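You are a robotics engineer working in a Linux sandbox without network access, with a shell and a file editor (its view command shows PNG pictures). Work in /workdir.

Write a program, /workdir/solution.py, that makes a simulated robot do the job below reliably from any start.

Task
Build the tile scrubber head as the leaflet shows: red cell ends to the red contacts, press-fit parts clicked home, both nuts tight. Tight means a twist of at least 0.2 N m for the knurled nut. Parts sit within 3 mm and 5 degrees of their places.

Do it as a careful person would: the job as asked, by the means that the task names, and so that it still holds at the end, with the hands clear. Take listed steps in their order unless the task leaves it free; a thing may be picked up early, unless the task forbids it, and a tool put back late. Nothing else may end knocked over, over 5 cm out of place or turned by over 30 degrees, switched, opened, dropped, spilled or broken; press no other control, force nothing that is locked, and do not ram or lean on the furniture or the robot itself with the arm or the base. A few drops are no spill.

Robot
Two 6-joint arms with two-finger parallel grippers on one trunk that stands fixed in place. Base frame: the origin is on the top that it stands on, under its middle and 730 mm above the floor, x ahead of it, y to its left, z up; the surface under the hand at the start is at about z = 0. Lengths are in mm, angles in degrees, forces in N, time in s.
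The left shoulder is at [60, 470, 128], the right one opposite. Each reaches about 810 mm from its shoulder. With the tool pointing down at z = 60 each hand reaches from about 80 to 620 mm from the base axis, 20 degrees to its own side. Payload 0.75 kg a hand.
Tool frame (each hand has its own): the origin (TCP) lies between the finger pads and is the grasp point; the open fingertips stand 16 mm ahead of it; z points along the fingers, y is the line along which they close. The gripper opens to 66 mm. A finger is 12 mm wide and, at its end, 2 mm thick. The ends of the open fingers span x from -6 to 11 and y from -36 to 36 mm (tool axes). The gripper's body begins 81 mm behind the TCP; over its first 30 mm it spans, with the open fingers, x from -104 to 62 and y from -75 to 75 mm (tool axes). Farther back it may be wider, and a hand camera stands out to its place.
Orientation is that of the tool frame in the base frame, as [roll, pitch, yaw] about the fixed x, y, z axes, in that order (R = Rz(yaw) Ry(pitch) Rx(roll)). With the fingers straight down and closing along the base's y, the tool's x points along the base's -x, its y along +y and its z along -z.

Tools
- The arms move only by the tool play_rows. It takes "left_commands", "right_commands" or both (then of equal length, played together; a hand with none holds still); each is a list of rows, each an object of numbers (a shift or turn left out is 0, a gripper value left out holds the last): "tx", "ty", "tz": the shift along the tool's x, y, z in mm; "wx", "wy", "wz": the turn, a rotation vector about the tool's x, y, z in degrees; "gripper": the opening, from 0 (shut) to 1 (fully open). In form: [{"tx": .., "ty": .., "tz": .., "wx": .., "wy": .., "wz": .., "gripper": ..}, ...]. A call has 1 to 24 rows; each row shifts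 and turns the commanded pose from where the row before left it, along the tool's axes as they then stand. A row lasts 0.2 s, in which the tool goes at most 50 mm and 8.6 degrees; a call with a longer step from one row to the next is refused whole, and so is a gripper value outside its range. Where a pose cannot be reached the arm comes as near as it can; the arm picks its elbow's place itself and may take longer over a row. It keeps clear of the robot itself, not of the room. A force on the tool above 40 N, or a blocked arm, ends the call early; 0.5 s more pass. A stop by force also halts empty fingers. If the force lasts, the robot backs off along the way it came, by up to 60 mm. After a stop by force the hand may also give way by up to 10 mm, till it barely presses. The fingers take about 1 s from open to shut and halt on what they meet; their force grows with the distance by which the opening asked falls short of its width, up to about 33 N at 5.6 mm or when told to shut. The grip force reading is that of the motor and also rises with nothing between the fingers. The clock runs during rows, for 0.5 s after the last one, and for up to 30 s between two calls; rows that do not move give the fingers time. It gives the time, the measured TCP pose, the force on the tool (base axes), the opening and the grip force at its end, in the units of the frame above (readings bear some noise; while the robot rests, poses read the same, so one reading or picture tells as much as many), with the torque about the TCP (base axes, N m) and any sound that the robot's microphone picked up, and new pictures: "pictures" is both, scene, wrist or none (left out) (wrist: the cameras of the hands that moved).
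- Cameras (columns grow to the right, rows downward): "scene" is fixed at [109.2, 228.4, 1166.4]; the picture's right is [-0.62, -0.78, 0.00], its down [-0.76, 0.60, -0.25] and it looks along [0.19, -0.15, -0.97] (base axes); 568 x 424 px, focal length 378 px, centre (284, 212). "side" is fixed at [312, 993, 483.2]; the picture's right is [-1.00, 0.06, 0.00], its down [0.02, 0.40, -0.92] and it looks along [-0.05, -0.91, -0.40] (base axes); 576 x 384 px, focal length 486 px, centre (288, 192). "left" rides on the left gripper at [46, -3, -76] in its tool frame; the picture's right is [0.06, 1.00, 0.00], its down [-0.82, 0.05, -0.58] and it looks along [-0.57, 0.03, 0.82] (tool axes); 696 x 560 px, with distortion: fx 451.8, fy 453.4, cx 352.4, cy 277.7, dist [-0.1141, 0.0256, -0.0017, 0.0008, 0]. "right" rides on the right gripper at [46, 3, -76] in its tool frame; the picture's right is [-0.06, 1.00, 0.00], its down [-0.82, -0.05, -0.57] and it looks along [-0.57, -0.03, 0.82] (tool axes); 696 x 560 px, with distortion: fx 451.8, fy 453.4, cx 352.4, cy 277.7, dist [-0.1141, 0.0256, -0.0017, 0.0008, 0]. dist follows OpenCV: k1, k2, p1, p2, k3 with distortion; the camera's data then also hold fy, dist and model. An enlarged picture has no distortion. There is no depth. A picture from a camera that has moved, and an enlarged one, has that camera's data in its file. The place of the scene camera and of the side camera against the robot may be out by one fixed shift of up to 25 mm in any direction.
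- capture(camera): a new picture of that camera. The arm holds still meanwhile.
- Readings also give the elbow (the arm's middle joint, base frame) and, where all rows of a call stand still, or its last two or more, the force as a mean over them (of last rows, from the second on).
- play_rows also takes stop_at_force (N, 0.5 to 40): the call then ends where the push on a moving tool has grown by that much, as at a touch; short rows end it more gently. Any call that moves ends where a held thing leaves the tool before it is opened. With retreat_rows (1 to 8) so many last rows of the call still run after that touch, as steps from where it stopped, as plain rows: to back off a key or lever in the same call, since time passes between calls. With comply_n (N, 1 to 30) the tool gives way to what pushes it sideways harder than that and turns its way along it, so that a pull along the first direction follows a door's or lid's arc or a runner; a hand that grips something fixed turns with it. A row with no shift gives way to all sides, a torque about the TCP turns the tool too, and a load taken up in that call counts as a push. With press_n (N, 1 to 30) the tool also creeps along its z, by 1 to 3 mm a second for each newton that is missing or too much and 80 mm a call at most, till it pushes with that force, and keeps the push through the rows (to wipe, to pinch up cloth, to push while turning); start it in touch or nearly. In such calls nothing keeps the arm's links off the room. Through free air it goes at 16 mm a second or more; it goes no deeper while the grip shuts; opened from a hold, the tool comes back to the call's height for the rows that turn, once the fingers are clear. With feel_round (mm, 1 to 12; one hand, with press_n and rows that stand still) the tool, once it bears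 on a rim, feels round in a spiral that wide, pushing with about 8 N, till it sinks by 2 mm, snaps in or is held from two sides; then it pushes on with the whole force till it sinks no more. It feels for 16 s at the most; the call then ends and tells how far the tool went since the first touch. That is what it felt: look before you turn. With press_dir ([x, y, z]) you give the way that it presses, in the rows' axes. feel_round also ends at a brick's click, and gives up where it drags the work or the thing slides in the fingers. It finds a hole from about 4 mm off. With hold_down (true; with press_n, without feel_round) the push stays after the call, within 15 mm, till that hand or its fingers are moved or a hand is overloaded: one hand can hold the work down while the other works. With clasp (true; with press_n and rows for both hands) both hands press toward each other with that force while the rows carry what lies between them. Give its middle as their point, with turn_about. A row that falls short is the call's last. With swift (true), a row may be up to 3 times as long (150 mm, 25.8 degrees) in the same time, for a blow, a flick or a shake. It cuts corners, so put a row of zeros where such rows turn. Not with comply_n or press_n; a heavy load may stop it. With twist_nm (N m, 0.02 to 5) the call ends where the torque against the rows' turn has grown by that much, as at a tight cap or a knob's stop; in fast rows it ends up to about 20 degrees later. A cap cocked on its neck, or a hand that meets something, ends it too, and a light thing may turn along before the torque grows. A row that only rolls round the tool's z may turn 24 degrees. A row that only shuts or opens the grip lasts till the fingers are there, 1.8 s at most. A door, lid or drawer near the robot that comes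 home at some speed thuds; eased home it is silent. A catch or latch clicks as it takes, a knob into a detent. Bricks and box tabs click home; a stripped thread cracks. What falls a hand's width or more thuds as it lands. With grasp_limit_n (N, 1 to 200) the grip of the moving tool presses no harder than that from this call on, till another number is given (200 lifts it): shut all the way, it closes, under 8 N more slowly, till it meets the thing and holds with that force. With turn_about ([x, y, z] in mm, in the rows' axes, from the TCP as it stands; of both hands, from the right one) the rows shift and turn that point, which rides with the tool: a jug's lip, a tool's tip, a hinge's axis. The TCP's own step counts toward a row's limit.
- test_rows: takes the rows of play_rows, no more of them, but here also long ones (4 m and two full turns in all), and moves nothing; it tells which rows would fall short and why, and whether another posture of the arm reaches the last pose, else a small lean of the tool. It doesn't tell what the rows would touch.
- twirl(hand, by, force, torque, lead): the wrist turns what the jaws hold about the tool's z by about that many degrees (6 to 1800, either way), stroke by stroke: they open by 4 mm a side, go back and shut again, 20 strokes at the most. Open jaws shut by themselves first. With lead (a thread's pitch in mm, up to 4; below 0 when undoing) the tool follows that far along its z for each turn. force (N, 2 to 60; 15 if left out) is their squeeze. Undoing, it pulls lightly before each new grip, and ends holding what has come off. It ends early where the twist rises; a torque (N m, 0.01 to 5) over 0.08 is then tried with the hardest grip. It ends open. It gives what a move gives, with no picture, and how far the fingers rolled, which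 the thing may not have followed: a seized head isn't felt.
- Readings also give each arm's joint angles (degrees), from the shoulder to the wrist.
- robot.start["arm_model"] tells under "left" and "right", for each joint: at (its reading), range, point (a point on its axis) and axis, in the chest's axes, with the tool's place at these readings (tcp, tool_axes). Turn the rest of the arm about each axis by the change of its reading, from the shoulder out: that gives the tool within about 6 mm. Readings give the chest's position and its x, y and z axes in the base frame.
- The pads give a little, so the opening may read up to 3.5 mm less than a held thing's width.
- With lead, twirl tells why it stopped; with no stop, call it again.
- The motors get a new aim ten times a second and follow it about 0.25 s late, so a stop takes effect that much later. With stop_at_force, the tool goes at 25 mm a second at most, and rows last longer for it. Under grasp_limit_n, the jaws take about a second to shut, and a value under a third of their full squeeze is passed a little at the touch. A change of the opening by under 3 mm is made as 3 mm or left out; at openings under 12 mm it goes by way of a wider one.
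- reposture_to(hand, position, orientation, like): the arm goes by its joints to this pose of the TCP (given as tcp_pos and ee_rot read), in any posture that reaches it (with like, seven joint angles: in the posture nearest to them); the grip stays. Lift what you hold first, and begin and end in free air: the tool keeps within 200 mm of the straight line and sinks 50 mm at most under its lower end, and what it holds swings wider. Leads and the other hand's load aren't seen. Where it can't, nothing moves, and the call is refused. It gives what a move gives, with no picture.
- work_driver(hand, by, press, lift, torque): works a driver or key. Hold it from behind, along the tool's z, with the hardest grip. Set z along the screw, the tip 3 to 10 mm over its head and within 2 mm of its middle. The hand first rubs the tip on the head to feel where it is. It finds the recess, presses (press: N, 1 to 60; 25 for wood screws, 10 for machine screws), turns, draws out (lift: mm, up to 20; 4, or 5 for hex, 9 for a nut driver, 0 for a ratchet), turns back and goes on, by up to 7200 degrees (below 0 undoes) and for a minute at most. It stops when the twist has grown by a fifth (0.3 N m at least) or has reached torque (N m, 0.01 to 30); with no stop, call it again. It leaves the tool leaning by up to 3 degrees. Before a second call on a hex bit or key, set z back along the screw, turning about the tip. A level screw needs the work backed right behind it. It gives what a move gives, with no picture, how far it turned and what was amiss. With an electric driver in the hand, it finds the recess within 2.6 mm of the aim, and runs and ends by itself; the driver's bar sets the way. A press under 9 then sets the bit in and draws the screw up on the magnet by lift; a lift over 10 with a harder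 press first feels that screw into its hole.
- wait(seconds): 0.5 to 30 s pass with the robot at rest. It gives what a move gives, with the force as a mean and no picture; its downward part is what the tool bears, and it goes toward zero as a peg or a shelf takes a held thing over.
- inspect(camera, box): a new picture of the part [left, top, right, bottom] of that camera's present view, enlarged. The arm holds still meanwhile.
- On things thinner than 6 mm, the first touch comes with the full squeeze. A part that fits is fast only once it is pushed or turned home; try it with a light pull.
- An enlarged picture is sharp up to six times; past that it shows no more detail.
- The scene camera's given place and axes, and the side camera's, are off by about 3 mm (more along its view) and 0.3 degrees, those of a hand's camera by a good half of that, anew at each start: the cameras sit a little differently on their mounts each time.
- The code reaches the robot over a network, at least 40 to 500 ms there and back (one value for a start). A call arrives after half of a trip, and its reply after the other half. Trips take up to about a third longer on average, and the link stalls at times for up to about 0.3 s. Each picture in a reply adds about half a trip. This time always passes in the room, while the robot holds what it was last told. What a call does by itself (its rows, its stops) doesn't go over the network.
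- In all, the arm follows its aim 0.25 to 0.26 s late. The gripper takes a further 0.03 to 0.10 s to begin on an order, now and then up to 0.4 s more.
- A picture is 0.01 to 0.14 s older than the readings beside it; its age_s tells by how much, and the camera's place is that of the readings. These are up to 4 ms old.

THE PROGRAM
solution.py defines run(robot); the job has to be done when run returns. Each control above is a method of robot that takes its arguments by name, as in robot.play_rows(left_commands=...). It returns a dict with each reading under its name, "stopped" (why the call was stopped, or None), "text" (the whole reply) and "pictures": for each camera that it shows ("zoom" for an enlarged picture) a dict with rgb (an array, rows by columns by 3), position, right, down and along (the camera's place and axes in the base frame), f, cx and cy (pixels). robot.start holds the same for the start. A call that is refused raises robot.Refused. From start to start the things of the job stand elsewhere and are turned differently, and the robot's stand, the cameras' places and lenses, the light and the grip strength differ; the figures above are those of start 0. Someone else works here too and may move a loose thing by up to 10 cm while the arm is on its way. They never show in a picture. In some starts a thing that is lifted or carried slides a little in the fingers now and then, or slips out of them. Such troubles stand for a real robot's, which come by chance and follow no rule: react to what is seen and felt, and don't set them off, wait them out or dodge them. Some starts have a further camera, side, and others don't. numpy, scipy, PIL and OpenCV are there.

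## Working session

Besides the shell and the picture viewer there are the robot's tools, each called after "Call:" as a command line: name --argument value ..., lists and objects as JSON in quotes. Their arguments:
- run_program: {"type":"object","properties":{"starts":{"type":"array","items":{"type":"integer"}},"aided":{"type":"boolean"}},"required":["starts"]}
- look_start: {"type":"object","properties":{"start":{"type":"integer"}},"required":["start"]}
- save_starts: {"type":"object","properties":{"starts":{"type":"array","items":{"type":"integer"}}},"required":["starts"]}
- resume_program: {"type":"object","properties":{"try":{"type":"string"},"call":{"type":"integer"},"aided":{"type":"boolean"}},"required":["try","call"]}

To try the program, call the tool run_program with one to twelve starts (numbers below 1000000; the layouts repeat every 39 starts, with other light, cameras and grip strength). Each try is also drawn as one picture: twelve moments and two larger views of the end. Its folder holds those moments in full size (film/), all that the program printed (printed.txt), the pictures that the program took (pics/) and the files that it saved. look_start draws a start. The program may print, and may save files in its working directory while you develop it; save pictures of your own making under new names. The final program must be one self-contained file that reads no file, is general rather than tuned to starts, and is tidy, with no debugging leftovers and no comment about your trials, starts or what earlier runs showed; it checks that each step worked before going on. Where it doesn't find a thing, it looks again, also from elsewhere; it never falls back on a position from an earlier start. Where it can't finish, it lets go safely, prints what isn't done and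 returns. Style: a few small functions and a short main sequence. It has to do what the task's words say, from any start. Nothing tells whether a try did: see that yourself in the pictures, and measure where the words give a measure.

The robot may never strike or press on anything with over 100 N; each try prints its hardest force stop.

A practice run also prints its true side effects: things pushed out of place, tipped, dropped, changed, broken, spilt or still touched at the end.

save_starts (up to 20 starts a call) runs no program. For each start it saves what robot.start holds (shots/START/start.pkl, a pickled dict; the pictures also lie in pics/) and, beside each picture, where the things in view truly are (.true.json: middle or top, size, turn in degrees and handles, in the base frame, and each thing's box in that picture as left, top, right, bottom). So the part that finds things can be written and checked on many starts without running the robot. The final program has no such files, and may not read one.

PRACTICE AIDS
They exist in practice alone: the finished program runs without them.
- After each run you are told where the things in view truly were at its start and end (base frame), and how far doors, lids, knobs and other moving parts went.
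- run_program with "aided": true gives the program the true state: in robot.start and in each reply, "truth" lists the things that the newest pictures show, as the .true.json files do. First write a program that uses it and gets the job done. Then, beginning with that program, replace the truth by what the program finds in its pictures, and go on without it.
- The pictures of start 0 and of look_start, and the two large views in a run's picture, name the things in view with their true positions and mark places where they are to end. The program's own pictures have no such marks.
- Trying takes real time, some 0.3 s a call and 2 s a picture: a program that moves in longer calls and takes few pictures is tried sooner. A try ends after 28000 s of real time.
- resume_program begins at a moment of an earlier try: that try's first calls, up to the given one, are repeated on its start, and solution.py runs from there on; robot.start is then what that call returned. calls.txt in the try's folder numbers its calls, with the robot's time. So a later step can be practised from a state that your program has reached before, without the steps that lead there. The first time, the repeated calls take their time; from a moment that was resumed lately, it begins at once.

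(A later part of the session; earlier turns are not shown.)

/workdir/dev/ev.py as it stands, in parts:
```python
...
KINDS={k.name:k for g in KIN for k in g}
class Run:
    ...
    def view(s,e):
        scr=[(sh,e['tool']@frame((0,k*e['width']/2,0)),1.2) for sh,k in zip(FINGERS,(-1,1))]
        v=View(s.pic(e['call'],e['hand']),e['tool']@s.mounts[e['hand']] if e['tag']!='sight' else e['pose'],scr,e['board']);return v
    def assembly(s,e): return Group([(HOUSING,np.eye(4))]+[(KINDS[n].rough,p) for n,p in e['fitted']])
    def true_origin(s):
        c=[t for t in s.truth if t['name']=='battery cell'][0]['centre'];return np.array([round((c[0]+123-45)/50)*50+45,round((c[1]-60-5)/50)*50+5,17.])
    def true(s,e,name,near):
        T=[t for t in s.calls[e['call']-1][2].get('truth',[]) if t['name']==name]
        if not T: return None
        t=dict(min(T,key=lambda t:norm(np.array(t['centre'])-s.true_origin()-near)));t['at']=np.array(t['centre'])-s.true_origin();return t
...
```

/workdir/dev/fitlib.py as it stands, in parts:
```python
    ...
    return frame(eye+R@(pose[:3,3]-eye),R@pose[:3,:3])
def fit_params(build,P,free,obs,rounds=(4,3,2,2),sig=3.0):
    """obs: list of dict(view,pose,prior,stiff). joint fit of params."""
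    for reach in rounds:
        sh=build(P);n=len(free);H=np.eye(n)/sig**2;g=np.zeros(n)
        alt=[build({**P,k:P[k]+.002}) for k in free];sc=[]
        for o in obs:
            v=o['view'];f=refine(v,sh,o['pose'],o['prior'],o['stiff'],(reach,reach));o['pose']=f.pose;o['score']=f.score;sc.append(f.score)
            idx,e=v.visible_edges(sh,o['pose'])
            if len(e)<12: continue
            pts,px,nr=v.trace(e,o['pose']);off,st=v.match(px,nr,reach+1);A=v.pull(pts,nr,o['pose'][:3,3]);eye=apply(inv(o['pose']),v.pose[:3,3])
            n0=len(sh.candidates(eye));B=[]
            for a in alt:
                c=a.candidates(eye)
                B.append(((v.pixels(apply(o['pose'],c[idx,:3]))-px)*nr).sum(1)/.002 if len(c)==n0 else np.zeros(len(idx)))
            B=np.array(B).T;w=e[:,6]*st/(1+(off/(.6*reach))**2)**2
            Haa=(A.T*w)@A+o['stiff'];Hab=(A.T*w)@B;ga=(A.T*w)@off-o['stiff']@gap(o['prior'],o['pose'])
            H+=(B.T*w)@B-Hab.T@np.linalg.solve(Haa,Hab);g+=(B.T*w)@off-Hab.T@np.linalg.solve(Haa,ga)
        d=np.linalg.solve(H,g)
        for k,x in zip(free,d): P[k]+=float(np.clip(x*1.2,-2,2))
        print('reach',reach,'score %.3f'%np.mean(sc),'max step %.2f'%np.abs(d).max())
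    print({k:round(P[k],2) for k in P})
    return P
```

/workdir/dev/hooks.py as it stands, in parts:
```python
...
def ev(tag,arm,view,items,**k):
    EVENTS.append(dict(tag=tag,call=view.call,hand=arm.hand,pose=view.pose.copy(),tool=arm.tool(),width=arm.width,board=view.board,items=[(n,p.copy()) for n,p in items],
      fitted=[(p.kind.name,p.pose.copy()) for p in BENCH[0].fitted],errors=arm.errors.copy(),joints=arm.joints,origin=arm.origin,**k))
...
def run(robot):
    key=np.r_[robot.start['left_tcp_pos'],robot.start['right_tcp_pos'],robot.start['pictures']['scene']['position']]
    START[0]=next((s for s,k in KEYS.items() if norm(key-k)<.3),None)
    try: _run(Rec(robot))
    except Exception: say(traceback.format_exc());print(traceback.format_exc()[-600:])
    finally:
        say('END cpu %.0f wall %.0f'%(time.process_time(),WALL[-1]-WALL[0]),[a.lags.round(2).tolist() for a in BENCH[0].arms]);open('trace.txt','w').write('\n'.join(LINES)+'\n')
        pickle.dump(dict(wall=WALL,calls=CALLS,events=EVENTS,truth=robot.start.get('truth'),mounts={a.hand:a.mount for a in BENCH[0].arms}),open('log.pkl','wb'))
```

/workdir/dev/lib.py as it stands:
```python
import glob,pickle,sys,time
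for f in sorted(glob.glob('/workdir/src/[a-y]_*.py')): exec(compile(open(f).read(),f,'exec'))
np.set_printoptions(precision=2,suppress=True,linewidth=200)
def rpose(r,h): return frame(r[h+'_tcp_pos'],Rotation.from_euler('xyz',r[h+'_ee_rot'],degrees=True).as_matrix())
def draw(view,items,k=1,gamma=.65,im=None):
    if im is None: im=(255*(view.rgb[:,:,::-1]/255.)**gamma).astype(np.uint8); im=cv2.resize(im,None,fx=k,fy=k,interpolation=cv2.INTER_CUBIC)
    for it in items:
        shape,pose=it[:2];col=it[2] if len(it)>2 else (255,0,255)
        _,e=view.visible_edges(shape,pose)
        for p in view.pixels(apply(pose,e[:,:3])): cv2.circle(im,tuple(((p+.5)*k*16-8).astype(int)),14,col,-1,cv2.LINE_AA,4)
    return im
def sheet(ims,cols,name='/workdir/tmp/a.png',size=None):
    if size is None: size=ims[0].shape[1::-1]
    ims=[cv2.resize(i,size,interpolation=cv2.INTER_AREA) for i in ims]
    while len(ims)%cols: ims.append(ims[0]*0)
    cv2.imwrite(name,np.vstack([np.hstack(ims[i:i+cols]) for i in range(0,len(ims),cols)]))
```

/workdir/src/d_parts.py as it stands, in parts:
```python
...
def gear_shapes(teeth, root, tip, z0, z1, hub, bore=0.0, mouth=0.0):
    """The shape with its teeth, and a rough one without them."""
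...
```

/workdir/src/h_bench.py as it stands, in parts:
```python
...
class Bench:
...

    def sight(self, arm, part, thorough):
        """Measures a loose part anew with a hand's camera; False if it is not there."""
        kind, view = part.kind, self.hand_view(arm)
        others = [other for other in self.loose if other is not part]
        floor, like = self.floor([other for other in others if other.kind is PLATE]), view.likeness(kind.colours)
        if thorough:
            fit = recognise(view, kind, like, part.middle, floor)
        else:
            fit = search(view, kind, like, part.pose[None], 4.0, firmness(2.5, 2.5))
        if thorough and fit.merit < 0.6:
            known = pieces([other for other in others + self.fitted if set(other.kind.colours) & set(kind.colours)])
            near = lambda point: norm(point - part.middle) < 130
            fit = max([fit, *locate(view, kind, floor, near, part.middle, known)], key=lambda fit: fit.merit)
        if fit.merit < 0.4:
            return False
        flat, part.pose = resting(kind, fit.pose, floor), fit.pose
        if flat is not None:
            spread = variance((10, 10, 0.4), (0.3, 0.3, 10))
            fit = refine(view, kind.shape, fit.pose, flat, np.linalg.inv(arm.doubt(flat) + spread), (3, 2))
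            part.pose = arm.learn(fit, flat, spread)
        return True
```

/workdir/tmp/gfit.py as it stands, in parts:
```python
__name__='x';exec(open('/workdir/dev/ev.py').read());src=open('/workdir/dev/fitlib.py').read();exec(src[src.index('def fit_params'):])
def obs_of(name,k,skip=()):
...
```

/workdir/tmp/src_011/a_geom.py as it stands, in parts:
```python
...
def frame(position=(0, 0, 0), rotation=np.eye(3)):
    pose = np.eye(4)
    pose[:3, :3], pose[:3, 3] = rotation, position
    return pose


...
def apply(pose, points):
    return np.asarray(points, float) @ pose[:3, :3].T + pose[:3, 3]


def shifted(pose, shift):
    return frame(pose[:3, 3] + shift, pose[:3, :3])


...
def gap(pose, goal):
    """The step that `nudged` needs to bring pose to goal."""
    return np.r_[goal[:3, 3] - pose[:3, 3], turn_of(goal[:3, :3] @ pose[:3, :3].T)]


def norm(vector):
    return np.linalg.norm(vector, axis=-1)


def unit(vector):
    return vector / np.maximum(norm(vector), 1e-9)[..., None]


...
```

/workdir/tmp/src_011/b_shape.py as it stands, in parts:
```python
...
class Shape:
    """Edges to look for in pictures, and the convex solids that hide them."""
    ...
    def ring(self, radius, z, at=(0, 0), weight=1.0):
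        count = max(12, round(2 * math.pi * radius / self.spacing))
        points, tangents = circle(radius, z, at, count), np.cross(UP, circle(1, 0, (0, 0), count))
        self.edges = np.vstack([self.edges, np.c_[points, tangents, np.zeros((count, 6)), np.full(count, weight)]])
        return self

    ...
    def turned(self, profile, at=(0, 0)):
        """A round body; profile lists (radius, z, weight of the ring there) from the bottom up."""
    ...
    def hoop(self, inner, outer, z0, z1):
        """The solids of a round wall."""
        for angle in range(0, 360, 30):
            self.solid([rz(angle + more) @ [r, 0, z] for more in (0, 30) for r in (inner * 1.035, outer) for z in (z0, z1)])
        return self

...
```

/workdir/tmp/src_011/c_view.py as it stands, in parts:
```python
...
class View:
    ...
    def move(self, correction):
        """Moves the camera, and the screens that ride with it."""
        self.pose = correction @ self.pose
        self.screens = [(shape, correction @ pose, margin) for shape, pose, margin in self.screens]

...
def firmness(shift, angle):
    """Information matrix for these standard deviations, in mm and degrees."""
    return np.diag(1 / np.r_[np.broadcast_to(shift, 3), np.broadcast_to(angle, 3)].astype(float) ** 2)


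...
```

```bash
cd /workdir; ls runs/002_start1/pics runs/003_start2/pics runs/004_start0/pics | grep png | tr '\n' ' ' | cut -c1-1200; grep -h -B8 -A6 "HEARD pop" runs/012_start*/trace.txt | cut -c1-170
```

```text
000_left.png 000_right.png 000_scene.png 000_side.png 000_left.png 000_right.png 000_scene.png 000_side.png 001_zoom.png 002_zoom.png 003_zoom.png 004_zoom.png 005_zoom.png 006_zoom.png 007_zoom.png 008_zoom.png 000_left.png 000_right.png 000_scene.png 000_side.png 004_left.png 009_left.png 052_left.png 054_left.png 055_left.png 056_left.png 058_left.png 059_left.png 060_left.png 062_left.png 063_left.png 064_left.png 066_left.png 067_left.png 070_scene.png 071_right.png 072_right.png 073_right.png 075_right.png 076_right.png 077_right.png 079_right.png 080_right.png 081_right.png 083_right.png 084_right.png 085_right.png 087_right.png 088_right.png 
 107  284.0   register False  [0. 0. 0. 0. 0. 0.]
 107  284.0   hold s0.64 slid [-0.1  0.1  0.1 -0.   0.1 -0.2] at [-43.8  87.7  51.3] ax [  0.  -57.3] F [ -8.7 -12.3   4.1] w16.5
 108  289.2   wiggle
 108  289.2   register False  [0. 0. 0. 0. 0. 0.]
 108  289.2   hold s0.64 slid [0.3 0.  0.5 0.  1.6 0. ] at [-43.4  87.7  51.6] ax [  0.  -57.3] F [ 9.1 18.3  3.3] w16.5
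 109  291.9   let go None w16.5
 109  291.9 SETBACK in enter the part does not go into its seat
 109  291.9 GAVE UP the part does not go into its seat
 110  298.1 HEARD pop
 111  299.2 END cpu 50 wall 1508 [[[-0.35, -2.64, -0.69, -0.16, -0.25, -0.18], [0.11, -0.21, 0.07, 0.3, 0.17, 0.06]], [[-0.16, -2.61, -0.84, -0.2, -0.37, -0.5], [0.28, -0
```

```bash
cd /workdir; python3 - <<'E'
import cv2,numpy as np,glob
fs=sorted(glob.glob('runs/003_start2/pics/00[1-8]_zoom.png'))
ims=[cv2.resize(cv2.imread(f),(480,330),interpolation=cv2.INTER_AREA) for f in fs]
cv2.imwrite('tmp/a.png',np.vstack([np.hstack(ims[:4]),np.hstack(ims[4:])]))
E
```

```text
(no output)
```

View /workdir/tmp/a.png

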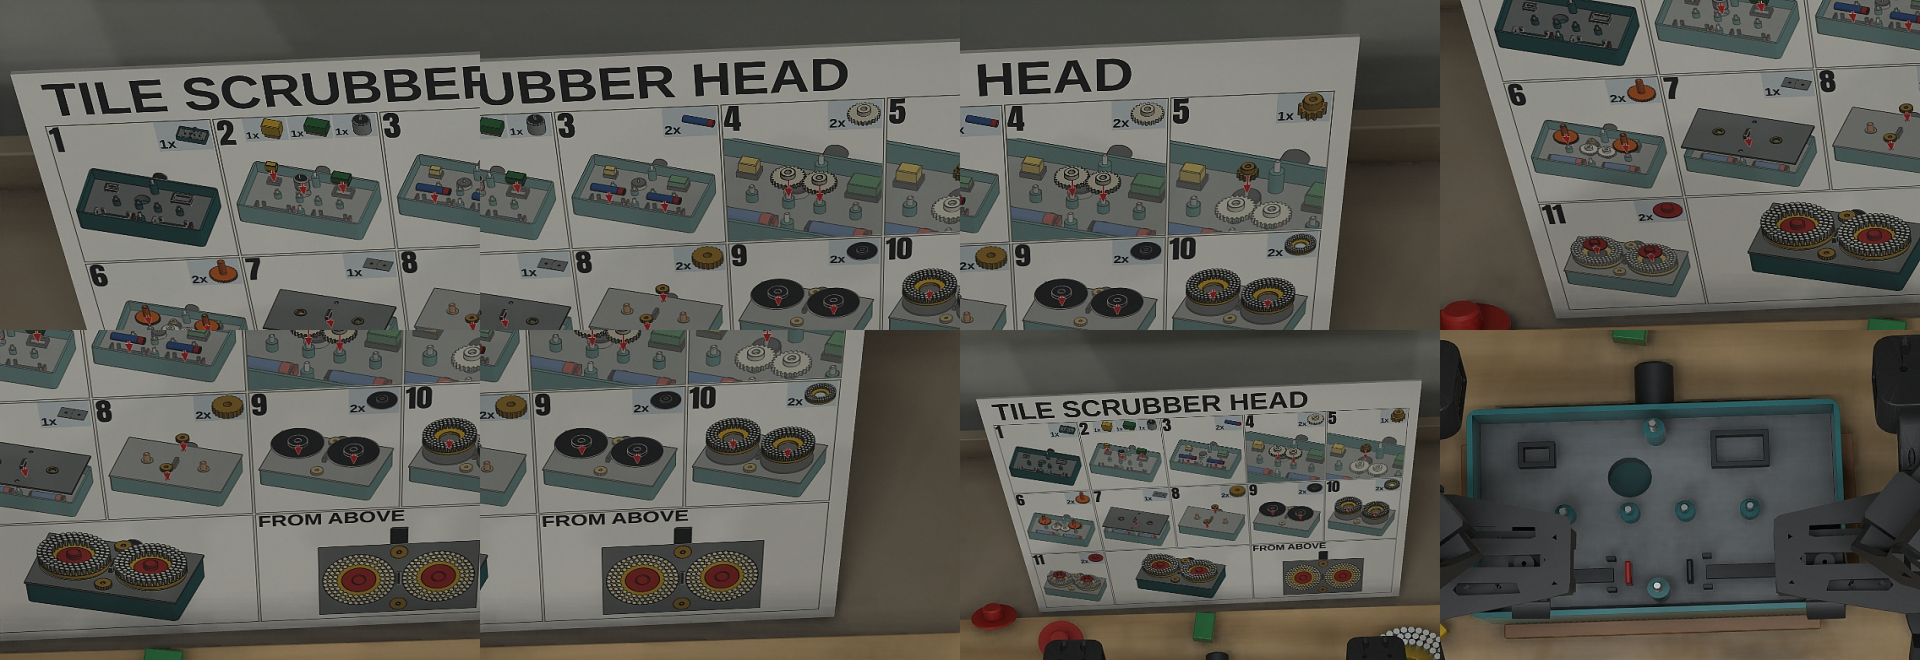

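```bash
cd /workdir; grep -c "register False" runs/012_start*/trace.txt; grep -n "register False" runs/012_start*/trace.txt | awk '{print $1,$2}' | tr '\n' ' ' | cut -c1-900; echo; grep -E "PART|HEARD|SETBACK|GAVE" runs/012_start13/trace.txt | cut -c1-120; python3 dev/ev.py 012:13:100,103,107 full
```

```text
runs/012_start0/trace.txt:2
runs/012_start1/trace.txt:1
runs/012_start13/trace.txt:14
runs/012_start2/trace.txt:0
runs/012_start3/trace.txt:0
runs/012_start6/trace.txt:0
runs/012_start7/trace.txt:0
runs/012_start8/trace.txt:4
runs/012_start9/trace.txt:8
runs/012_start0/trace.txt:5: 23 runs/012_start0/trace.txt:80: 117 runs/012_start1/trace.txt:101: 142 runs/012_start13/trace.txt:59: 93 runs/012_start13/trace.txt:62: 94 runs/012_start13/trace.txt:65: 95 runs/012_start13/trace.txt:69: 96 runs/012_start13/trace.txt:72: 97 runs/012_start13/trace.txt:75: 99 runs/012_start13/trace.txt:78: 100 runs/012_start13/trace.txt:81: 101 runs/012_start13/trace.txt:85: 102 runs/012_start13/trace.txt:88: 103 runs/012_start13/trace.txt:91: 105 runs/012_start13/trace.txt:94: 106 runs/012_start13/trace.txt:98: 107 runs/012_start13/trace.txt:101: 108 runs/012_start8/trace.txt:102: 105 runs/012_start8/trace.txt:121: 116 runs/012_start8/trace.txt:130: 119 runs/012_start8/trace.txt:136: 121 runs/012_start9/trace.txt:104: 124 runs/012_start9/trace.txt:107: 125 runs/012_start9/trace.txt:110: 126 runs/012_start9/trace.txt:124: 132 runs/012_start9/trace.txt:127: 133

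  26   72.5 PART motor [26.9 18.   7.5] cpu 15
  44  128.9 SETBACK in line_up stopped in row 10 (right hand): the held thing left the tool; the commanded pose is now t
  61  143.8 PART motor [26.9 18.   7.5] cpu 29
  63  172.3 SETBACK in approach the part is not where it was seen
  63  172.3 GAVE UP the part is not where it was seen
  80  184.8 PART cell [-43.   87.5  38.8] cpu 45
  90  233.8 HEARD snap
  90  233.8 SETBACK in press_home the part does not go home
  92  238.6 PART cell [-43.   87.5  38.8] cpu 46
 109  291.9 SETBACK in enter the part does not go into its seat
 109  291.9 GAVE UP the part does not go into its seat
 110  298.1 HEARD pop
```

View /workdir/tmp/a.png

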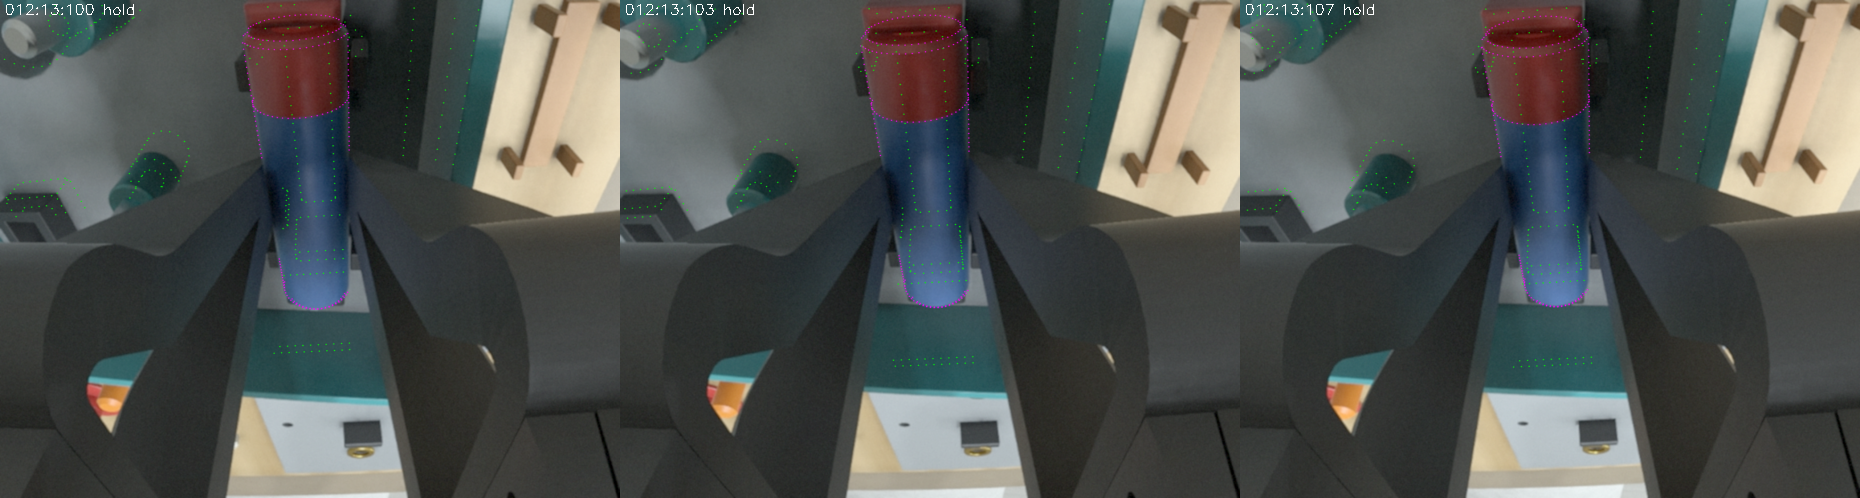

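```bash
cd /workdir; sed -n 1,62p runs/012_start13/trace.txt | cut -c1-175
```

```text
  15    5.8 survey origin [351.4 -40.4  17. ] missing []
  17   34.2   register True s0.72 [ 4.4 -3.3  1.8 -0.1 -3.6 -1.9]
  18   38.5   register True s0.72 [ 0.2 -0.5  0.1 -0.2 -0.1 -0.2]
  20   45.6   register True s0.73 [-0.7 -0.4  0.3  0.3  0.1  0. ]
  23   60.5   register True s0.66 [ 8.9  1.2 -1.5 -2.5 -0.4  1.5]
  24   65.1   register True s0.70 [ 0.7  0.9  0.2 -0.   0.3 -0.1]
  26   72.5   register True s0.69 [-0.3 -0.3 -1.  -0.2 -0.1  0.3]
  26   72.5 PART motor [26.9 18.   7.5] cpu 15
  28   81.6   sight motor True T m0.71 s0.50 tilt 90 [ 89.1 404.9  13.9] moved [-0.2 -8.5 -0.1] arm [-0.1  0.2  0.6 -0.1  0.1 -0. ]
  28   81.6  grip left w28 tooltilt 38 q [ 29.   6. 133. -64.  30. -77.]
  29   84.3   sight motor True  m0.58 s0.37 tilt 90 [ 89.4 403.2  14. ] moved [ 0.3 -1.7  0.1] arm [ 0.2 -0.   0.1  0.  -0.   0. ]
  31   88.3   fingers 0 -> 26.4 tip [ 87.1 401.9   9.4]
  32   90.7   hold s0.49 slid [ 0.4  0.4  0.3 -0.4  0.5  0.5] at [110.5 408.7  32.6] ax [-55.7 -13.3] F [  0.7   1.1 -10.6] w26.4
  32   90.7  place STAGE tilt 0 tooltilt 53 q [  61.   44.   74.   47.   95. -128.]
  34   98.4   hold s0.63 slid [ 0.  -0.  -0.3  0.2 -0.3 -0.2] at [-212.    60.6   -7.5] ax [ 0.2 -0.3] F [-9.1 15.1  1.6] w26.4
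  36  103.7   let go 40.4 w40.5
  39  116.2   sight motor True T m0.67 s0.58 tilt 0 [-209.5   58.     5.4] moved [ 2.5 -2.  -0.1] arm [ 0.4  0.6  2.3  0.3 -0.  -0. ]
  39  116.2  grip right w28 tooltilt 0 q [81. 32. 80.  2. 66. 97.]
  40  119.0   sight motor True  m0.63 s0.51 tilt 0 [-210.6   57.7    5.5] moved [-1.  -0.2  0.1] arm [-0.1 -0.3 -0.5 -0.1  0.  -0. ]
  42  122.8   fingers 0 -> 26.7 tip [-209.6   57.9    5.5]
  43  125.2   hold s0.39 slid [ 0.8  0.5 -0.4 -1.4  0.8  0. ] at [-210.9   56.8   -0.2] ax [ 0.4 -1.1] F [ 0.1 -2.4 -9.2] w26.7
  43  125.2  place SEAT tooltilt 2 q [55. 42. 57.  0. 80. 71.]
  44  128.9 STOPPED stopped in row 10 (right hand): the held thing left the tool; the commanded pose is now the measured one
  44  128.9 SETBACK in line_up stopped in row 10 (right hand): the held thing left the tool; the commanded pose is now the measured one
  45  133.0   let go 30 w30.0
  61  143.8 survey origin [351.4 -40.4  17. ] missing ['brush ring']
  61  143.8 PART motor [26.9 18.   7.5] cpu 29
  63  172.3   sight motor False T m0.20 s0.31 tilt 90 [-105.9   -6.7   14. ] moved [0. 0. 0.] arm [0. 0. 0. 0. 0. 0.]
  63  172.3 SETBACK in approach the part is not where it was seen
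  63  172.3 GAVE UP the part is not where it was seen
  64  176.4   let go 74.0 w66.0
  80  184.8 survey origin [351.4 -40.4  17. ] missing ['brush ring']
  80  184.8 PART cell [-43.   87.5  38.8] cpu 45
  81  211.3   sight cell True T m0.60 s0.65 tilt 90 [-123.9   60.5   12.9] moved [ 4.7 -3.2 -0.1] arm [ 0.2 -0.1  0.7  0.  -0.   0. ]
  81  211.3  grip right w18 tooltilt 0 q [ 72.  37.  72.   2.  70. -17.]
  82  214.9   sight cell True  m0.55 s0.59 tilt 90 [-124.1   59.5   12.8] moved [-0.2 -1.  -0.1] arm [-0.1 -1.8 -1.4 -0.5  0.1  0. ]
  84  218.2   fingers 0 -> 16.5 tip [-124.6   59.4    6.6]
  85  220.6   hold s0.67 slid [ 0.6  0.2 -2.2  0.   1.1 -0.2] at [-124.6   91.8   32.4] ax [  0.4 -57.3] F [-0.3 -3.1 -9.7] w16.5
  85  220.6  place SEAT tooltilt 1 q [ 63.  40.  60.   2.  77. -26.]
  86  223.6   register True s0.63 [ 1.5 -0.3 -0.8 -0.   0.  -0. ]
  86  223.6   hold s0.69 slid [ 0.2 -0.4 -0.2  0.   0.6  0.3] at [-40.8  89.2  65.4] ax [ -0.2 -57.3] F [-10.  -16.1  -2. ] w16.5
  87  225.8   stroke from [1.8 1.3 7.1] to [-2.2 -0.7 -2.9] [-1.3  0.5  0. ]
  87  225.8   register True s0.61 [-0.  -0.   0.1  0.   0.   0.1]
  87  225.8   hold s0.70 slid [ 0.1  0.3 -0.  -0.   0.3 -0.3] at [-45.3  87.1  54.7] ax [  0.4 -57.3] F [-10.  -20.9  -4.1] w16.5
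  88  228.4   stroke from [-2.3 -0.8 -2.6] to [-0.6  0.3 -2.1] [-1.   0.5  0.1]
  88  228.4   register True s0.61 [ 0.1 -0.1 -0.2 -0.   0.   0. ]
  88  228.4   hold s0.70 slid [-0.1 -0.   0.   0.  -0.1  0. ] at [-43.3  88.2  55.2] ax [  0.1 -57.3] F [-2.8 -5.8  1.3] w16.5
  88  228.4  lined up h 2.5
  89  231.2   dip 10.5 push 2 went [-0.5 -0.7 -6.8]
  89  231.2   register True s0.60 [ 0.2 -0.3 -0.3 -0.   0.  -0. ]
  89  231.2   hold s0.66 slid [ 0.2  0.1 -0.4 -0.  -0.1 -0.1] at [-43.6  86.9  48.1] ax [  0.1 -57.3] F [ 0.7 -1.2  7.1] w16.5
  90  233.8 HEARD snap
  90  233.8   register True s0.60 [-0.1 -0.2 -0.  -0.   0.   0. ]
  90  233.8   hold s0.64 slid [ 0.2 -0.1  0.3  0.   0.6  0.1] at [-42.7  86.6  42.3] ax [ -0.4 -57.3] F [ 9.6 16.4  9.9] w16.5
  90  233.8 SETBACK in press_home the part does not go home
  91  237.2   let go None w16.5
  92  238.6 PART cell [-43.   87.5  38.8] cpu 46
  92  238.6  place SEAT tooltilt 2 q [ 63.  39.  62.   3.  75. -26.]
  93  240.8   register False  [0. 0. 0. 0. 0. 0.]
  93  240.8   hold s0.60 slid [-0.3  0.1  0.5  0.   1.4  0. ] at [-45.   87.6  56. ] ax [ -0.  -57.3] F [11.4 24.3  0.2] w16.5
  94  243.4   stroke from [-2.2 -0.3 -1.3] to [-1.9 -0.2 -1.4] [-1.4  0.4 -0.1]
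  94  243.4   register False  [0. 0. 0. 0. 0. 0.]
```

```bash
cd /workdir; grep -h -B16 -A8 "HEARD snap" runs/012_start2/trace.txt | cut -c1-165 | head -30; python3 - <<'E' 2>&1 | cut -c1-200
__name__='x'
exec(open('dev/ev.py').read())
R=Run('012:13')
for c in (88,89,90,91,92,93,94,100,107,109,110):
    n,k,r=R.calls[c-1]
    T=[t for t in r.get('truth',[]) if t['name']=='battery cell']
    print(c,n,r['right_tcp_pos'],r['right_contact_force'],[(t['centre'],t['tilt']) for t in T], r['text'][:100].replace('\n',' '))
E
```

```text
88 play_rows [299.2, 19.1, 80.3] [-2.8, -5.8, 1.3] [([302.0, 11.0, 70.0], 11)] time: 228.4 left_tcp_pos: [17.5, 204.9, 237.6] left_ee_rot: [179.7, 0.1, -9.4] left_contact_force: [
89 play_rows [298.8, 18.4, 73.3] [0.7, -1.2, 7.1] [([302.0, 10.0, 63.0], 11)] time: 231.2 left_tcp_pos: [17.5, 204.9, 237.6] left_ee_rot: [179.7, 0.1, -9.4] left_contact_force: [
90 play_rows [299.8, 18.2, 67.1] [9.6, 16.4, 9.9] [([302.0, 10.0, 57.0], 12)] time: 233.8 left_tcp_pos: [17.5, 204.9, 237.6] left_ee_rot: [179.7, 0.1, -9.4] left_contact_force: [
91 play_rows [300.7, 16.5, 99.6] [-0.7, -2.4, -13.3] [([303.0, 9.0, 89.0], 11)] time: 237.2 left_tcp_pos: [17.5, 204.9, 237.6] left_ee_rot: [179.7, 0.1, -9.4] left_contact_force: [
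92 reposture_to [299.1, 16.3, 94.7] [3.0, 5.0, 3.5] [([302.0, 8.0, 84.0], 11)] time: 238.6 left_tcp_pos: [17.5, 204.9, 237.6] left_ee_rot: [179.7, 0.1, -9.4] left_contact_force: [
93 play_rows [298.1, 18.3, 80.5] [11.4, 24.3, 0.2] [([300.0, 11.0, 70.0], 12)] time: 240.8 left_tcp_pos: [17.5, 204.9, 237.6] left_ee_rot: [179.7, 0.1, -9.4] left_contact_force: [
94 play_rows [298.5, 18.4, 80.4] [-7.8, -12.1, -0.7] [([301.0, 11.0, 70.0], 12)] time: 243.4 left_tcp_pos: [17.5, 204.9, 237.6] left_ee_rot: [179.7, 0.1, -9.4] left_contact_force: [
100 play_rows [301.7, 17.2, 83.9] [-0.7, -2.0, 0.9] [([304.0, 10.0, 72.0], 13)] time: 262.2 left_tcp_pos: [17.5, 204.9, 237.6] left_ee_rot: [179.7, 0.1, -9.4] left_contact_force: [
107 play_rows [300.1, 17.4, 76.9] [-8.7, -12.3, 4.1] [([302.0, 11.0, 66.0], 13)] time: 284.0 left_tcp_pos: [17.5, 204.9, 237.6] left_ee_rot: [179.7, 0.1, -9.4] left_contact_force: [
109 play_rows [300.9, 16.3, 85.6] [0.5, 1.3, -11.8] [([303.0, 10.0, 74.0], 13)] time: 291.9 left_tcp_pos: [17.5, 204.9, 237.6] left_ee_rot: [179.7, 0.1, -9.4] left_contact_force: [
110 play_rows [20.7, -203.8, 241.4] [-1.0, 13.3, 4.3] [([31.0, -206.0, 232.0], 16)] time: 298.1 left_tcp_pos: [17.5, 204.9, 237.6] left_ee_rot: [179.7, 0.1, -9.3] left_contact_force: [
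```

```bash
cd /workdir; cat > tmp/bias.py <<'E'
__name__='x'
exec(open('dev/ev.py').read())
TN={'cell':'battery cell'}
rows=collections.defaultdict(list)
for name in sys.argv[1:]:
    R=Run(name);ok=None
    for e in R.events:
        if e['tag']=='register': ok=e['call'] if e['ok'] else None
        if e['tag'] in('hold','seated') and ok==e['call'] and e.get('score',1)>.45:
            n,P=e['items'][0];K=KINDS[n];m=apply(P,K.middle);t=R.true(e,TN.get(n,n),m)
            if t is None or norm(t['at']-m)>7: continue
            d=m-t['at'];s=unit(m-e['pose'][:3,3])
            rows[n,e['tag'],name].append(np.r_[d,d@s,norm(m-e['pose'][:3,3])])
for k in sorted(rows): print(k,len(rows[k]),np.mean(rows[k],0))
E
python3 tmp/bias.py 012:0 012:1 012:2 012:3 012:6 012:7 012:8 012:9 012:13 | cut -c1-150
```

```text
('brush ring', 'hold', '012:8') 5 [ -2.11   0.45   4.17  -3.87 102.9 ]
('cell', 'hold', '012:13') 5 [-0.14 -0.49  2.85 -2.75 88.7 ]
('cell', 'hold', '012:6') 4 [ 0.27 -0.51  0.95 -0.6  96.7 ]
('cell', 'seated', '012:6') 1 [  0.09  -1.25   0.7   -0.18 116.66]
('control module', 'hold', '012:3') 16 [  0.08  -0.48  -0.55   0.5  102.44]
('control module', 'seated', '012:3') 1 [  0.91  -1.27  -0.33   0.16 127.01]
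('drive gear', 'hold', '012:7') 12 [ 0.25 -0.58  3.22 -3.13 95.28]
('drive gear', 'hold', '012:8') 8 [ 0.15 -0.33  2.06 -1.86 97.8 ]
('drive gear', 'seated', '012:7') 1 [  0.16  -1.06   2.67  -2.58 105.33]
('drive gear', 'seated', '012:8') 2 [  0.15  -0.06   2.55  -2.47 117.46]
('driving disc', 'hold', '012:8') 7 [ 0.63 -0.31  2.94 -2.82 96.67]
('fuse', 'hold', '012:3') 9 [ 0.05  0.44 -0.78  0.89 98.82]
('fuse', 'hold', '012:6') 8 [-0.19 -0.95 -1.08  1.42 99.91]
('fuse', 'seated', '012:3') 1 [ -0.02  -0.47   0.21  -0.36 115.61]
('fuse', 'seated', '012:6') 1 [ -0.04  -0.96  -1.66   1.91 119.8 ]
('idler gear', 'hold', '012:2') 1 [ 0.47  0.34  2.18 -1.71 96.05]
('idler gear', 'hold', '012:9') 6 [  0.1   -0.28   1.25  -0.9  103.  ]
('idler gear', 'seated', '012:2') 2 [  0.68   0.14   1.4   -1.04 111.51]
('idler gear', 'seated', '012:9') 2 [  0.64  -0.54   1.15  -0.63 121.47]
('knurled nut', 'hold', '012:0') 8 [ 0.99  0.74  1.21 -0.99 99.37]
('knurled nut', 'hold', '012:1') 4 [ 0.31  0.14  1.05 -0.9  99.91]
('knurled nut', 'hold', '012:2') 4 [ 0.62 -0.7   0.76 -0.63 98.38]
('knurled nut', 'seated', '012:0') 11 [ 0.64 -0.6   0.96 -1.09 96.8 ]
('knurled nut', 'seated', '012:1') 8 [  0.88  -0.43   0.58  -0.85 102.43]
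('knurled nut', 'seated', '012:2') 10 [ 0.97 -0.47 -0.09 -0.17 96.22]
('pinion', 'hold', '012:9') 6 [  0.98  -0.94   0.9   -0.23 101.22]
```

```bash
cd /workdir; cat > tmp/b2.py <<'E'
__name__='x'
exec(open('dev/ev.py').read())
for name in sys.argv[1:]:
    R=Run(name)
    print(name,R.true_origin(),[(t['name'][:6],t['centre'][2]) for t in R.truth if t['tilt']==0 and t['name'] in('brush lock','control module','drive gear')], [t['centre'] for t in R.truth if t['name']=='battery cell'])
E
python3 tmp/b2.py 012:0 012:1 012:2 012:3 012:6 012:7 012:8 012:9 012:13 | cut -c1-200; grep -h "SEATED" runs/012_start[78]/trace.txt | cut -c1-150; python3 dev/ev.py 012:7:$(grep SEATED runs/012_start7/trace.txt | awk '{print $1}' | paste -sd,) 012:8:$(grep SEATED runs/012_start8/trace.txt | awk '{print $1}' | paste -sd,) full
```

```text
012:0 [395.   5.  17.] [('drive ', 42.0), ('drive ', 42.0), ('contro', 30.0), ('brush ', 25.0)] [[272.0, 65.0, 30.0]]
012:1 [395. -45.  17.] [('drive ', 42.0), ('drive ', 42.0), ('contro', 30.0), ('brush ', 25.0)] [[272.0, 15.0, 30.0]]
012:2 [395.   5.  17.] [('drive ', 42.0), ('drive ', 42.0), ('contro', 30.0), ('brush ', 25.0)] [[272.0, 65.0, 30.0]]
012:3 [395.   5.  17.] [('drive ', 42.0), ('drive ', 42.0), ('contro', 30.0), ('brush ', 25.0)] [[272.0, 65.0, 30.0]]
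012:6 [395.   5.  17.] [('drive ', 42.0), ('drive ', 42.0), ('contro', 30.0), ('brush ', 25.0)] [[272.0, 65.0, 30.0]]
012:7 [395. -45.  17.] [('drive ', 42.0), ('contro', 30.0), ('brush ', 25.0)] [[272.0, 15.0, 30.0]]
012:8 [395.   5.  17.] [('drive ', 42.0), ('drive ', 42.0), ('contro', 30.0), ('brush ', 25.0)] [[272.0, 65.0, 30.0]]
012:9 [395.   5.  17.] [('drive ', 42.0), ('drive ', 42.0), ('contro', 30.0), ('brush ', 25.0)] [[272.0, 65.0, 30.0]]
012:13 [345. -45.  17.] [('drive ', 42.0), ('drive ', 42.0), ('contro', 30.0), ('brush ', 25.0)] [[222.0, 15.0, 30.0]]
  49  144.3   SEATED s0.64 [ 0.2  0.1  2.5  0.3 -0.1  0. ]
  40  101.7   SEATED s0.56 [ 0.4 -0.4  2.4  0.5 -0.1  0. ]
  51  130.8   SEATED s0.57 [-0.   0.5  2.3  0.1 -0.1 -0. ]
 105  240.6   SEATED s0.20 [ -0.5  -1.1 -12.    5.8   2.3   0. ]
 121  280.7   SEATED s0.25 [  0.7   1.6 -12.9   0.5   0.1  -0. ]
```

View /workdir/tmp/a.png

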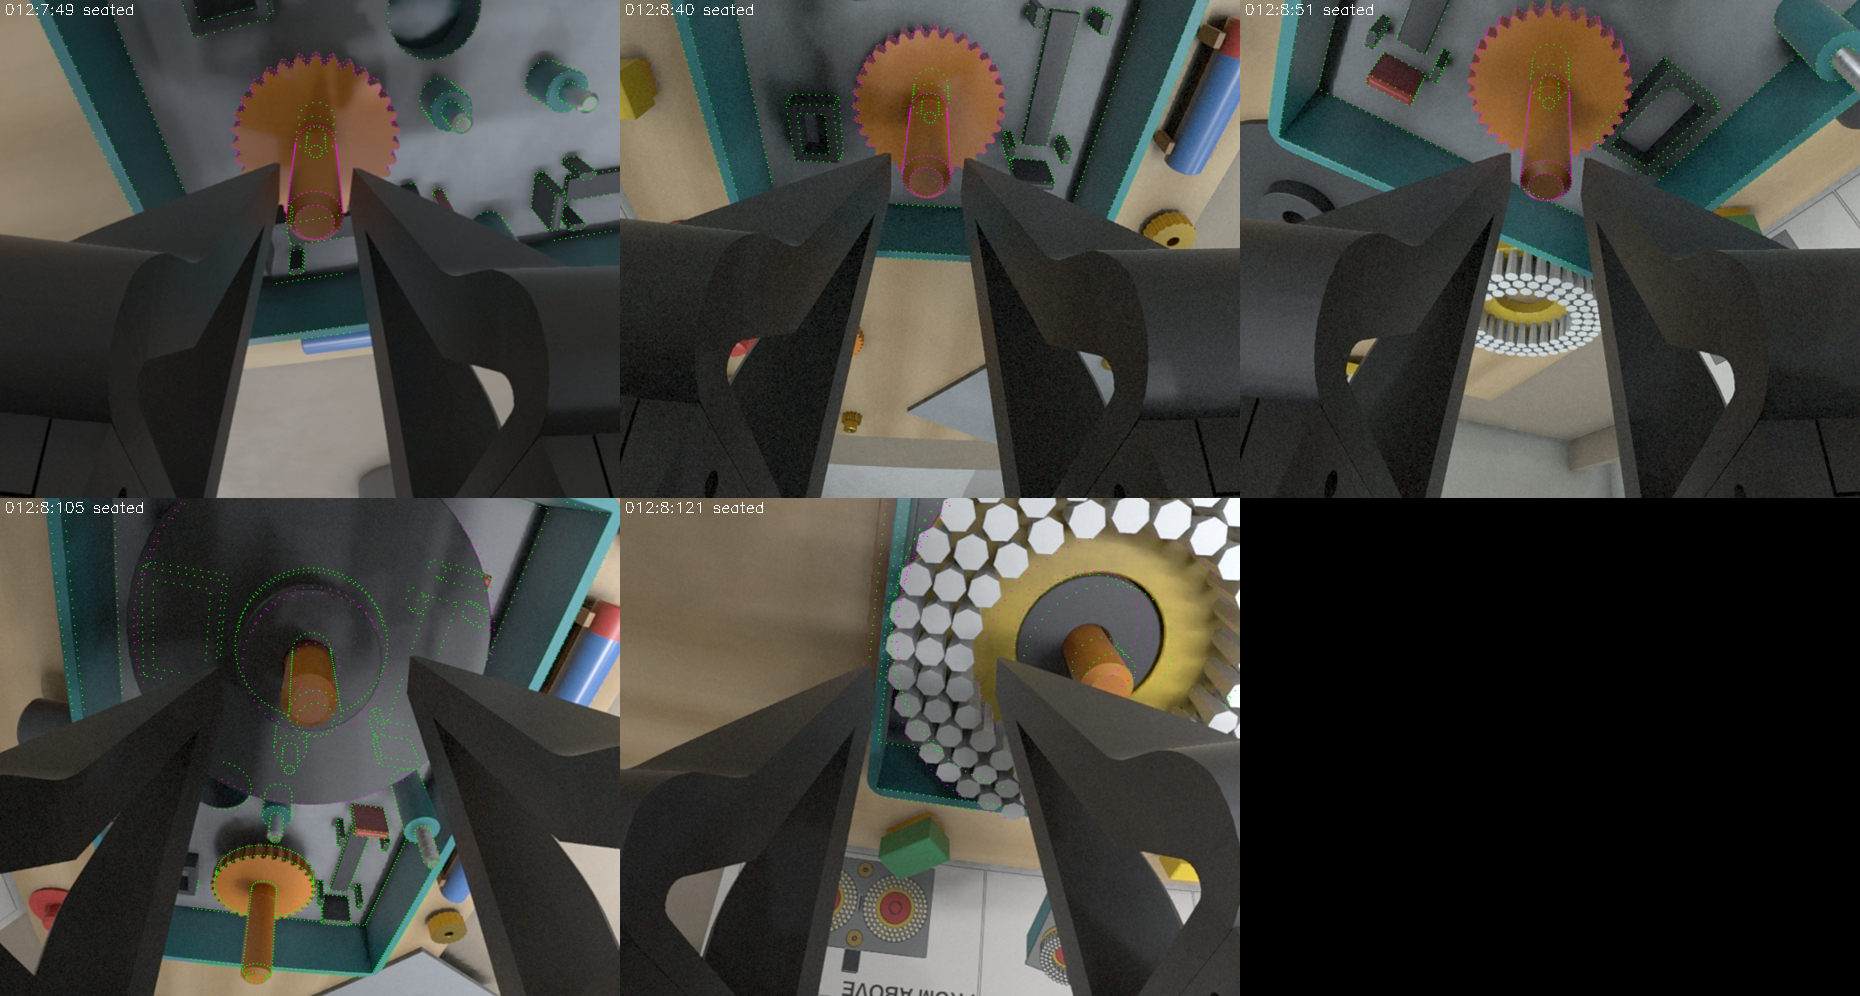

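```bash
cd /workdir; cp -r src tmp/src_012; cat > tmp/refit3.py <<'E'
__name__='x'
exec(open('dev/ev.py').read())
src=open('dev/fitlib.py').read();exec(src[src.index('def fit_params'):])
TN={'cell':'battery cell'}
OBS=collections.defaultdict(list)
for name in '012:0 012:1 012:2 012:3 012:6 012:7 012:8 012:9 012:13'.split():
    R=Run(name);ok=None
    for e in R.events:
        if e['tag']=='register': ok=e['call'] if e['ok'] else None
        if not e['items']: continue
        n,P=e['items'][0];K=KINDS[n]
        if n not in sys.argv[1:]: continue
        m=apply(P,K.middle);t=R.true(e,TN.get(n,n),m)
        if t is None or norm(t['at']-m)>7: continue
        if e['tag'] in('hold','seated') and ok==e['call'] and e.get('score',1)>.4:
            v=R.view(e);v.move(frame((0,0,-.3)));v.screens.append((R.assembly(e),np.eye(4),-.3))
            h=t['size'][0 if n=='cell' else 2]
            prior=shifted(P,t['at']+[.45,-.45,0]-apply(P,(0,0,h/2)))
            OBS[n].append(dict(view=v,pose=shifted(P,(0,0,-.3)),prior=prior,stiff=firmness(.25,(2,2,5)),tag=e['tag']))
        elif e['tag']=='sight' and e['ok'] and not e['thorough'] or e['tag']=='hold' and ok!=e['call'] and e['score']>.45:
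            OBS[n].append(dict(view=R.view(e),pose=P,prior=P,stiff=firmness(4,(3,3,5)),tag='free'))
def G(P,teeth,hub): return gear_shapes(teeth,P['root'],P['tip'],P.get('z0',0),P['z1'],hub,P.get('bore',0),P.get('mouth',0))[0]
def scaled(P,k): return {a:b*k for a,b in P.items()}
B={'drive gear':(lambda P:G(P,32,[(P['r'],P['z1'],.5),(P['r'],P['z2'],.7),(P['r2'],P['z3'],.7)]),scaled(dict(root=22.93,tip=25,z1=6.2,r=6,z2=46.8,r2=4.14,z3=49.2),1.02),[]),
 'idler gear':(lambda P:G(P,24,[(P['r'],P['z1'],.5),(P['r'],P['z2'],1)]),scaled(dict(root=17.1,tip=19.2,z1=6.5,r=7.9,z2=14,bore=3.24,mouth=4.2),1.01),[]),
 'pinion':(lambda P:G(P,12,[(P['r'],P['z1'],.5),(P['r'],P['z2'],1)]),dict(root=8.32,tip=10,z1=7.85,r=6.46,z2=15.6,bore=2.2,mouth=3),[]),
 'knurled nut':(lambda P:G(P,20,[(P['r'],0,1),(P['r'],P['z0'],.5)]),dict(root=12.57,tip=13.35,z0=4.1,z1=14,r=7.6,bore=3.4,mouth=4.24),[]),
 'driving disc':(lambda P:Shape(2.5).turned([(P['R'],0,.5),(P['R'],P['z1'],1),(P['r'],P['z1'],.7),(P['r'],P['z2'],1)]).ring(P['bore'],P['z2']+.01),dict(R=54.3,z1=3,r=19.4,z2=16,bore=6.66),[]),
 'brush ring':(lambda P:Shape(2.5).ring(P['R'],0).ring(P['R'],P['z1'],weight=.5).ring(P['r'],P['z1']+.01).ring(P['r'],0).ring(P['a'],P['z2'],weight=.4).ring(P['b'],P['z2'],weight=.4).hoop(P['r'],P['R'],0,P['z1']).hoop(P['a']+.3,P['b']-.3,P['z1'],P['z2']-.2),dict(R=54.4,z1=8.5,r=20.55,a=31.9,b=53.9,z2=29),[]),
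 'cell':(lambda P:Shape(1.0).turned([(P['r0'],0,.5),(P['r'],1,.5),(P['r'],P['z1'],1),(P['r'],P['z2']-1,.5),(P['r0'],P['z2'],.5)]),dict(r0=8,r=8.9,z1=52.7,z2=65),[]),
}
for n in sys.argv[1:]:
    b,P,fixed=B[n];O=OBS[n];print(n,collections.Counter(o['tag'] for o in O))
    P=fit_params(b,P,[k for k in P if k not in fixed],O,(3,3,2,2,2,2))
    print('  resid',np.mean([gap(o['prior'],o['pose']) for o in O if o['tag']!='free'],0))
E
(OMP_NUM_THREADS=1 python3 tmp/refit3.py 'drive gear' 'idler gear' 'pinion' cell | grep -v "reach 3" > tmp/o1.txt 2>&1 &  OMP_NUM_THREADS=1 python3 tmp/refit3.py 'knurled nut' 'driving disc' 'brush ring' | grep -v "reach 3" > tmp/o2.txt 2>&1; wait); cat tmp/o1.txt tmp/o2.txt | cut -c1-200
```

```text
drive gear Counter({'hold': 20, 'free': 8, 'seated': 3})
reach 2 score 0.656 max step 0.04
reach 2 score 0.655 max step 0.02
reach 2 score 0.655 max step 0.02
reach 2 score 0.656 max step 0.02
{'root': 23.25, 'tip': 25.33, 'z1': 7.07, 'r': 6.21, 'z2': 48.34, 'r2': 4.3, 'z3': 50.37}
  resid [-0.11 -0.1   0.1  -0.01 -0.19 -0.08]
idler gear Counter({'hold': 17, 'free': 9, 'seated': 4})
reach 2 score 0.458 max step 0.06
reach 2 score 0.459 max step 0.02
reach 2 score 0.458 max step 0.01
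reach 2 score 0.457 max step 0.00
{'root': 17.11, 'tip': 19.3, 'z1': 7.38, 'r': 8.05, 'z2': 14.86, 'bore': 3.28, 'mouth': 4.24}
  resid [ 0.22 -0.11  0.16  0.18  0.2   0.23]
pinion Counter({'free': 10, 'hold': 6})
reach 2 score 0.468 max step 0.10
reach 2 score 0.469 max step 0.06
reach 2 score 0.468 max step 0.04
reach 2 score 0.469 max step 0.03
{'root': 8.09, 'tip': 9.89, 'z1': 8.58, 'r': 6.44, 'z2': 16.31, 'bore': 2.37, 'mouth': 3.0}
  resid [ 0.19 -0.14  0.12  1.45  1.69 -1.66]
cell Counter({'free': 18, 'hold': 9, 'seated': 1})
reach 2 score 0.630 max step 0.01
reach 2 score 0.630 max step 0.02
reach 2 score 0.630 max step 0.01
reach 2 score 0.630 max step 0.00
{'r0': 8.17, 'r': 8.98, 'z1': 52.99, 'z2': 65.49}
  resid [-0.18 -0.08  0.03 -1.13  0.   -0.22]
knurled nut Counter({'seated': 29, 'free': 18, 'hold': 16})
reach 2 score 0.621 max step 0.02
reach 2 score 0.619 max step 0.01
reach 2 score 0.619 max step 0.00
reach 2 score 0.619 max step 0.00
{'root': 12.71, 'tip': 13.46, 'z0': 4.13, 'z1': 14.14, 'r': 7.6, 'bore': 3.29, 'mouth': 4.53}
  resid [ 0.07  0.03 -0.   -0.31  0.82 -0.36]
driving disc Counter({'hold': 7, 'free': 2})
reach 2 score 0.486 max step 0.11
reach 2 score 0.521 max step 0.07
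reach 2 score 0.530 max step 0.02
reach 2 score 0.530 max step 0.01
{'R': 53.89, 'z1': 6.19, 'r': 19.42, 'z2': 17.88, 'bore': 6.71}
  resid [ 0.1   0.01 -0.   -1.09 -0.    0.14]
brush ring Counter({'hold': 5, 'free': 3})
reach 2 score 0.365 max step 0.10
reach 2 score 0.366 max step 0.10
reach 2 score 0.369 max step 0.08
reach 2 score 0.371 max step 0.05
{'R': 54.25, 'z1': 8.29, 'r': 20.62, 'a': 31.84, 'b': 53.91, 'z2': 27.55}
  resid [-0.05  0.11  0.01 -0.34 -1.19 -0.01]
```

```bash
cd /workdir; python3 - <<'E' 2>&1 | cut -c1-220
__name__='x'
exec(open('dev/ev.py').read())
R=Run('012:8')
for c in range(96,125,2):
    r=R.calls[c-1][2]
    print(c,[(t['name'][:9],t['centre'],t['tilt'],t['foot_top_z']) for t in r.get('truth',[]) if t['name'] in('driving disc','brush ring') and abs(t['centre'][0]-395)<9 and abs(t['centre'][1])<80])
print([ (e['call'],e['tag'],e['items'][0][0]) for e in R.events if e['items'] and e['items'][0][0] in ('driving disc','brush ring')])
E
```

```text
96 []
98 [('driving d', [394.0, -56.0, 116.0], 0, [108.0, 125.0])]
100 [('driving d', [394.0, -55.0, 81.0], 2, [71.0, 91.0])]
102 [('driving d', [394.0, -55.0, 79.0], 1, [69.0, 88.0])]
104 [('driving d', [394.0, -56.0, 74.0], 7, [59.0, 90.0])]
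106 [('driving d', [396.0, -57.0, 75.0], 6, [61.0, 89.0])]
108 [('driving d', [396.0, -57.0, 75.0], 6, [61.0, 89.0])]
110 [('driving d', [396.0, -57.0, 75.0], 6, [61.0, 89.0])]
112 [('driving d', [396.0, -57.0, 75.0], 6, [61.0, 89.0])]
114 [('driving d', [396.0, -57.0, 75.0], 6, [61.0, 89.0]), ('brush rin', [399.0, -56.0, 111.0], 1, [95.0, 127.0])]
116 [('driving d', [396.0, -57.0, 75.0], 6, [61.0, 89.0]), ('brush rin', [397.0, -56.0, 95.0], 2, [79.0, 111.0])]
118 [('driving d', [396.0, -56.0, 78.0], 2, [68.0, 89.0]), ('brush rin', [397.0, -56.0, 90.0], 2, [73.0, 106.0])]
120 [('driving d', [396.0, -56.0, 74.0], 7, [59.0, 90.0]), ('brush rin', [397.0, -58.0, 86.0], 7, [62.0, 109.0])]
122 [('driving d', [396.0, -56.0, 75.0], 7, [60.0, 90.0]), ('brush rin', [397.0, -56.0, 86.0], 7, [63.0, 109.0])]
124 [('driving d', [396.0, -56.0, 75.0], 7, [60.0, 90.0]), ('brush rin', [397.0, -56.0, 86.0], 7, [63.0, 109.0])]
[(89, 'sight', 'driving disc'), (90, 'sight', 'driving disc'), (95, 'hold', 'driving disc'), (97, 'hold', 'driving disc'), (98, 'hold', 'driving disc'), (99, 'hold', 'driving disc'), (100, 'hold', 'driving disc'), (101, 
```

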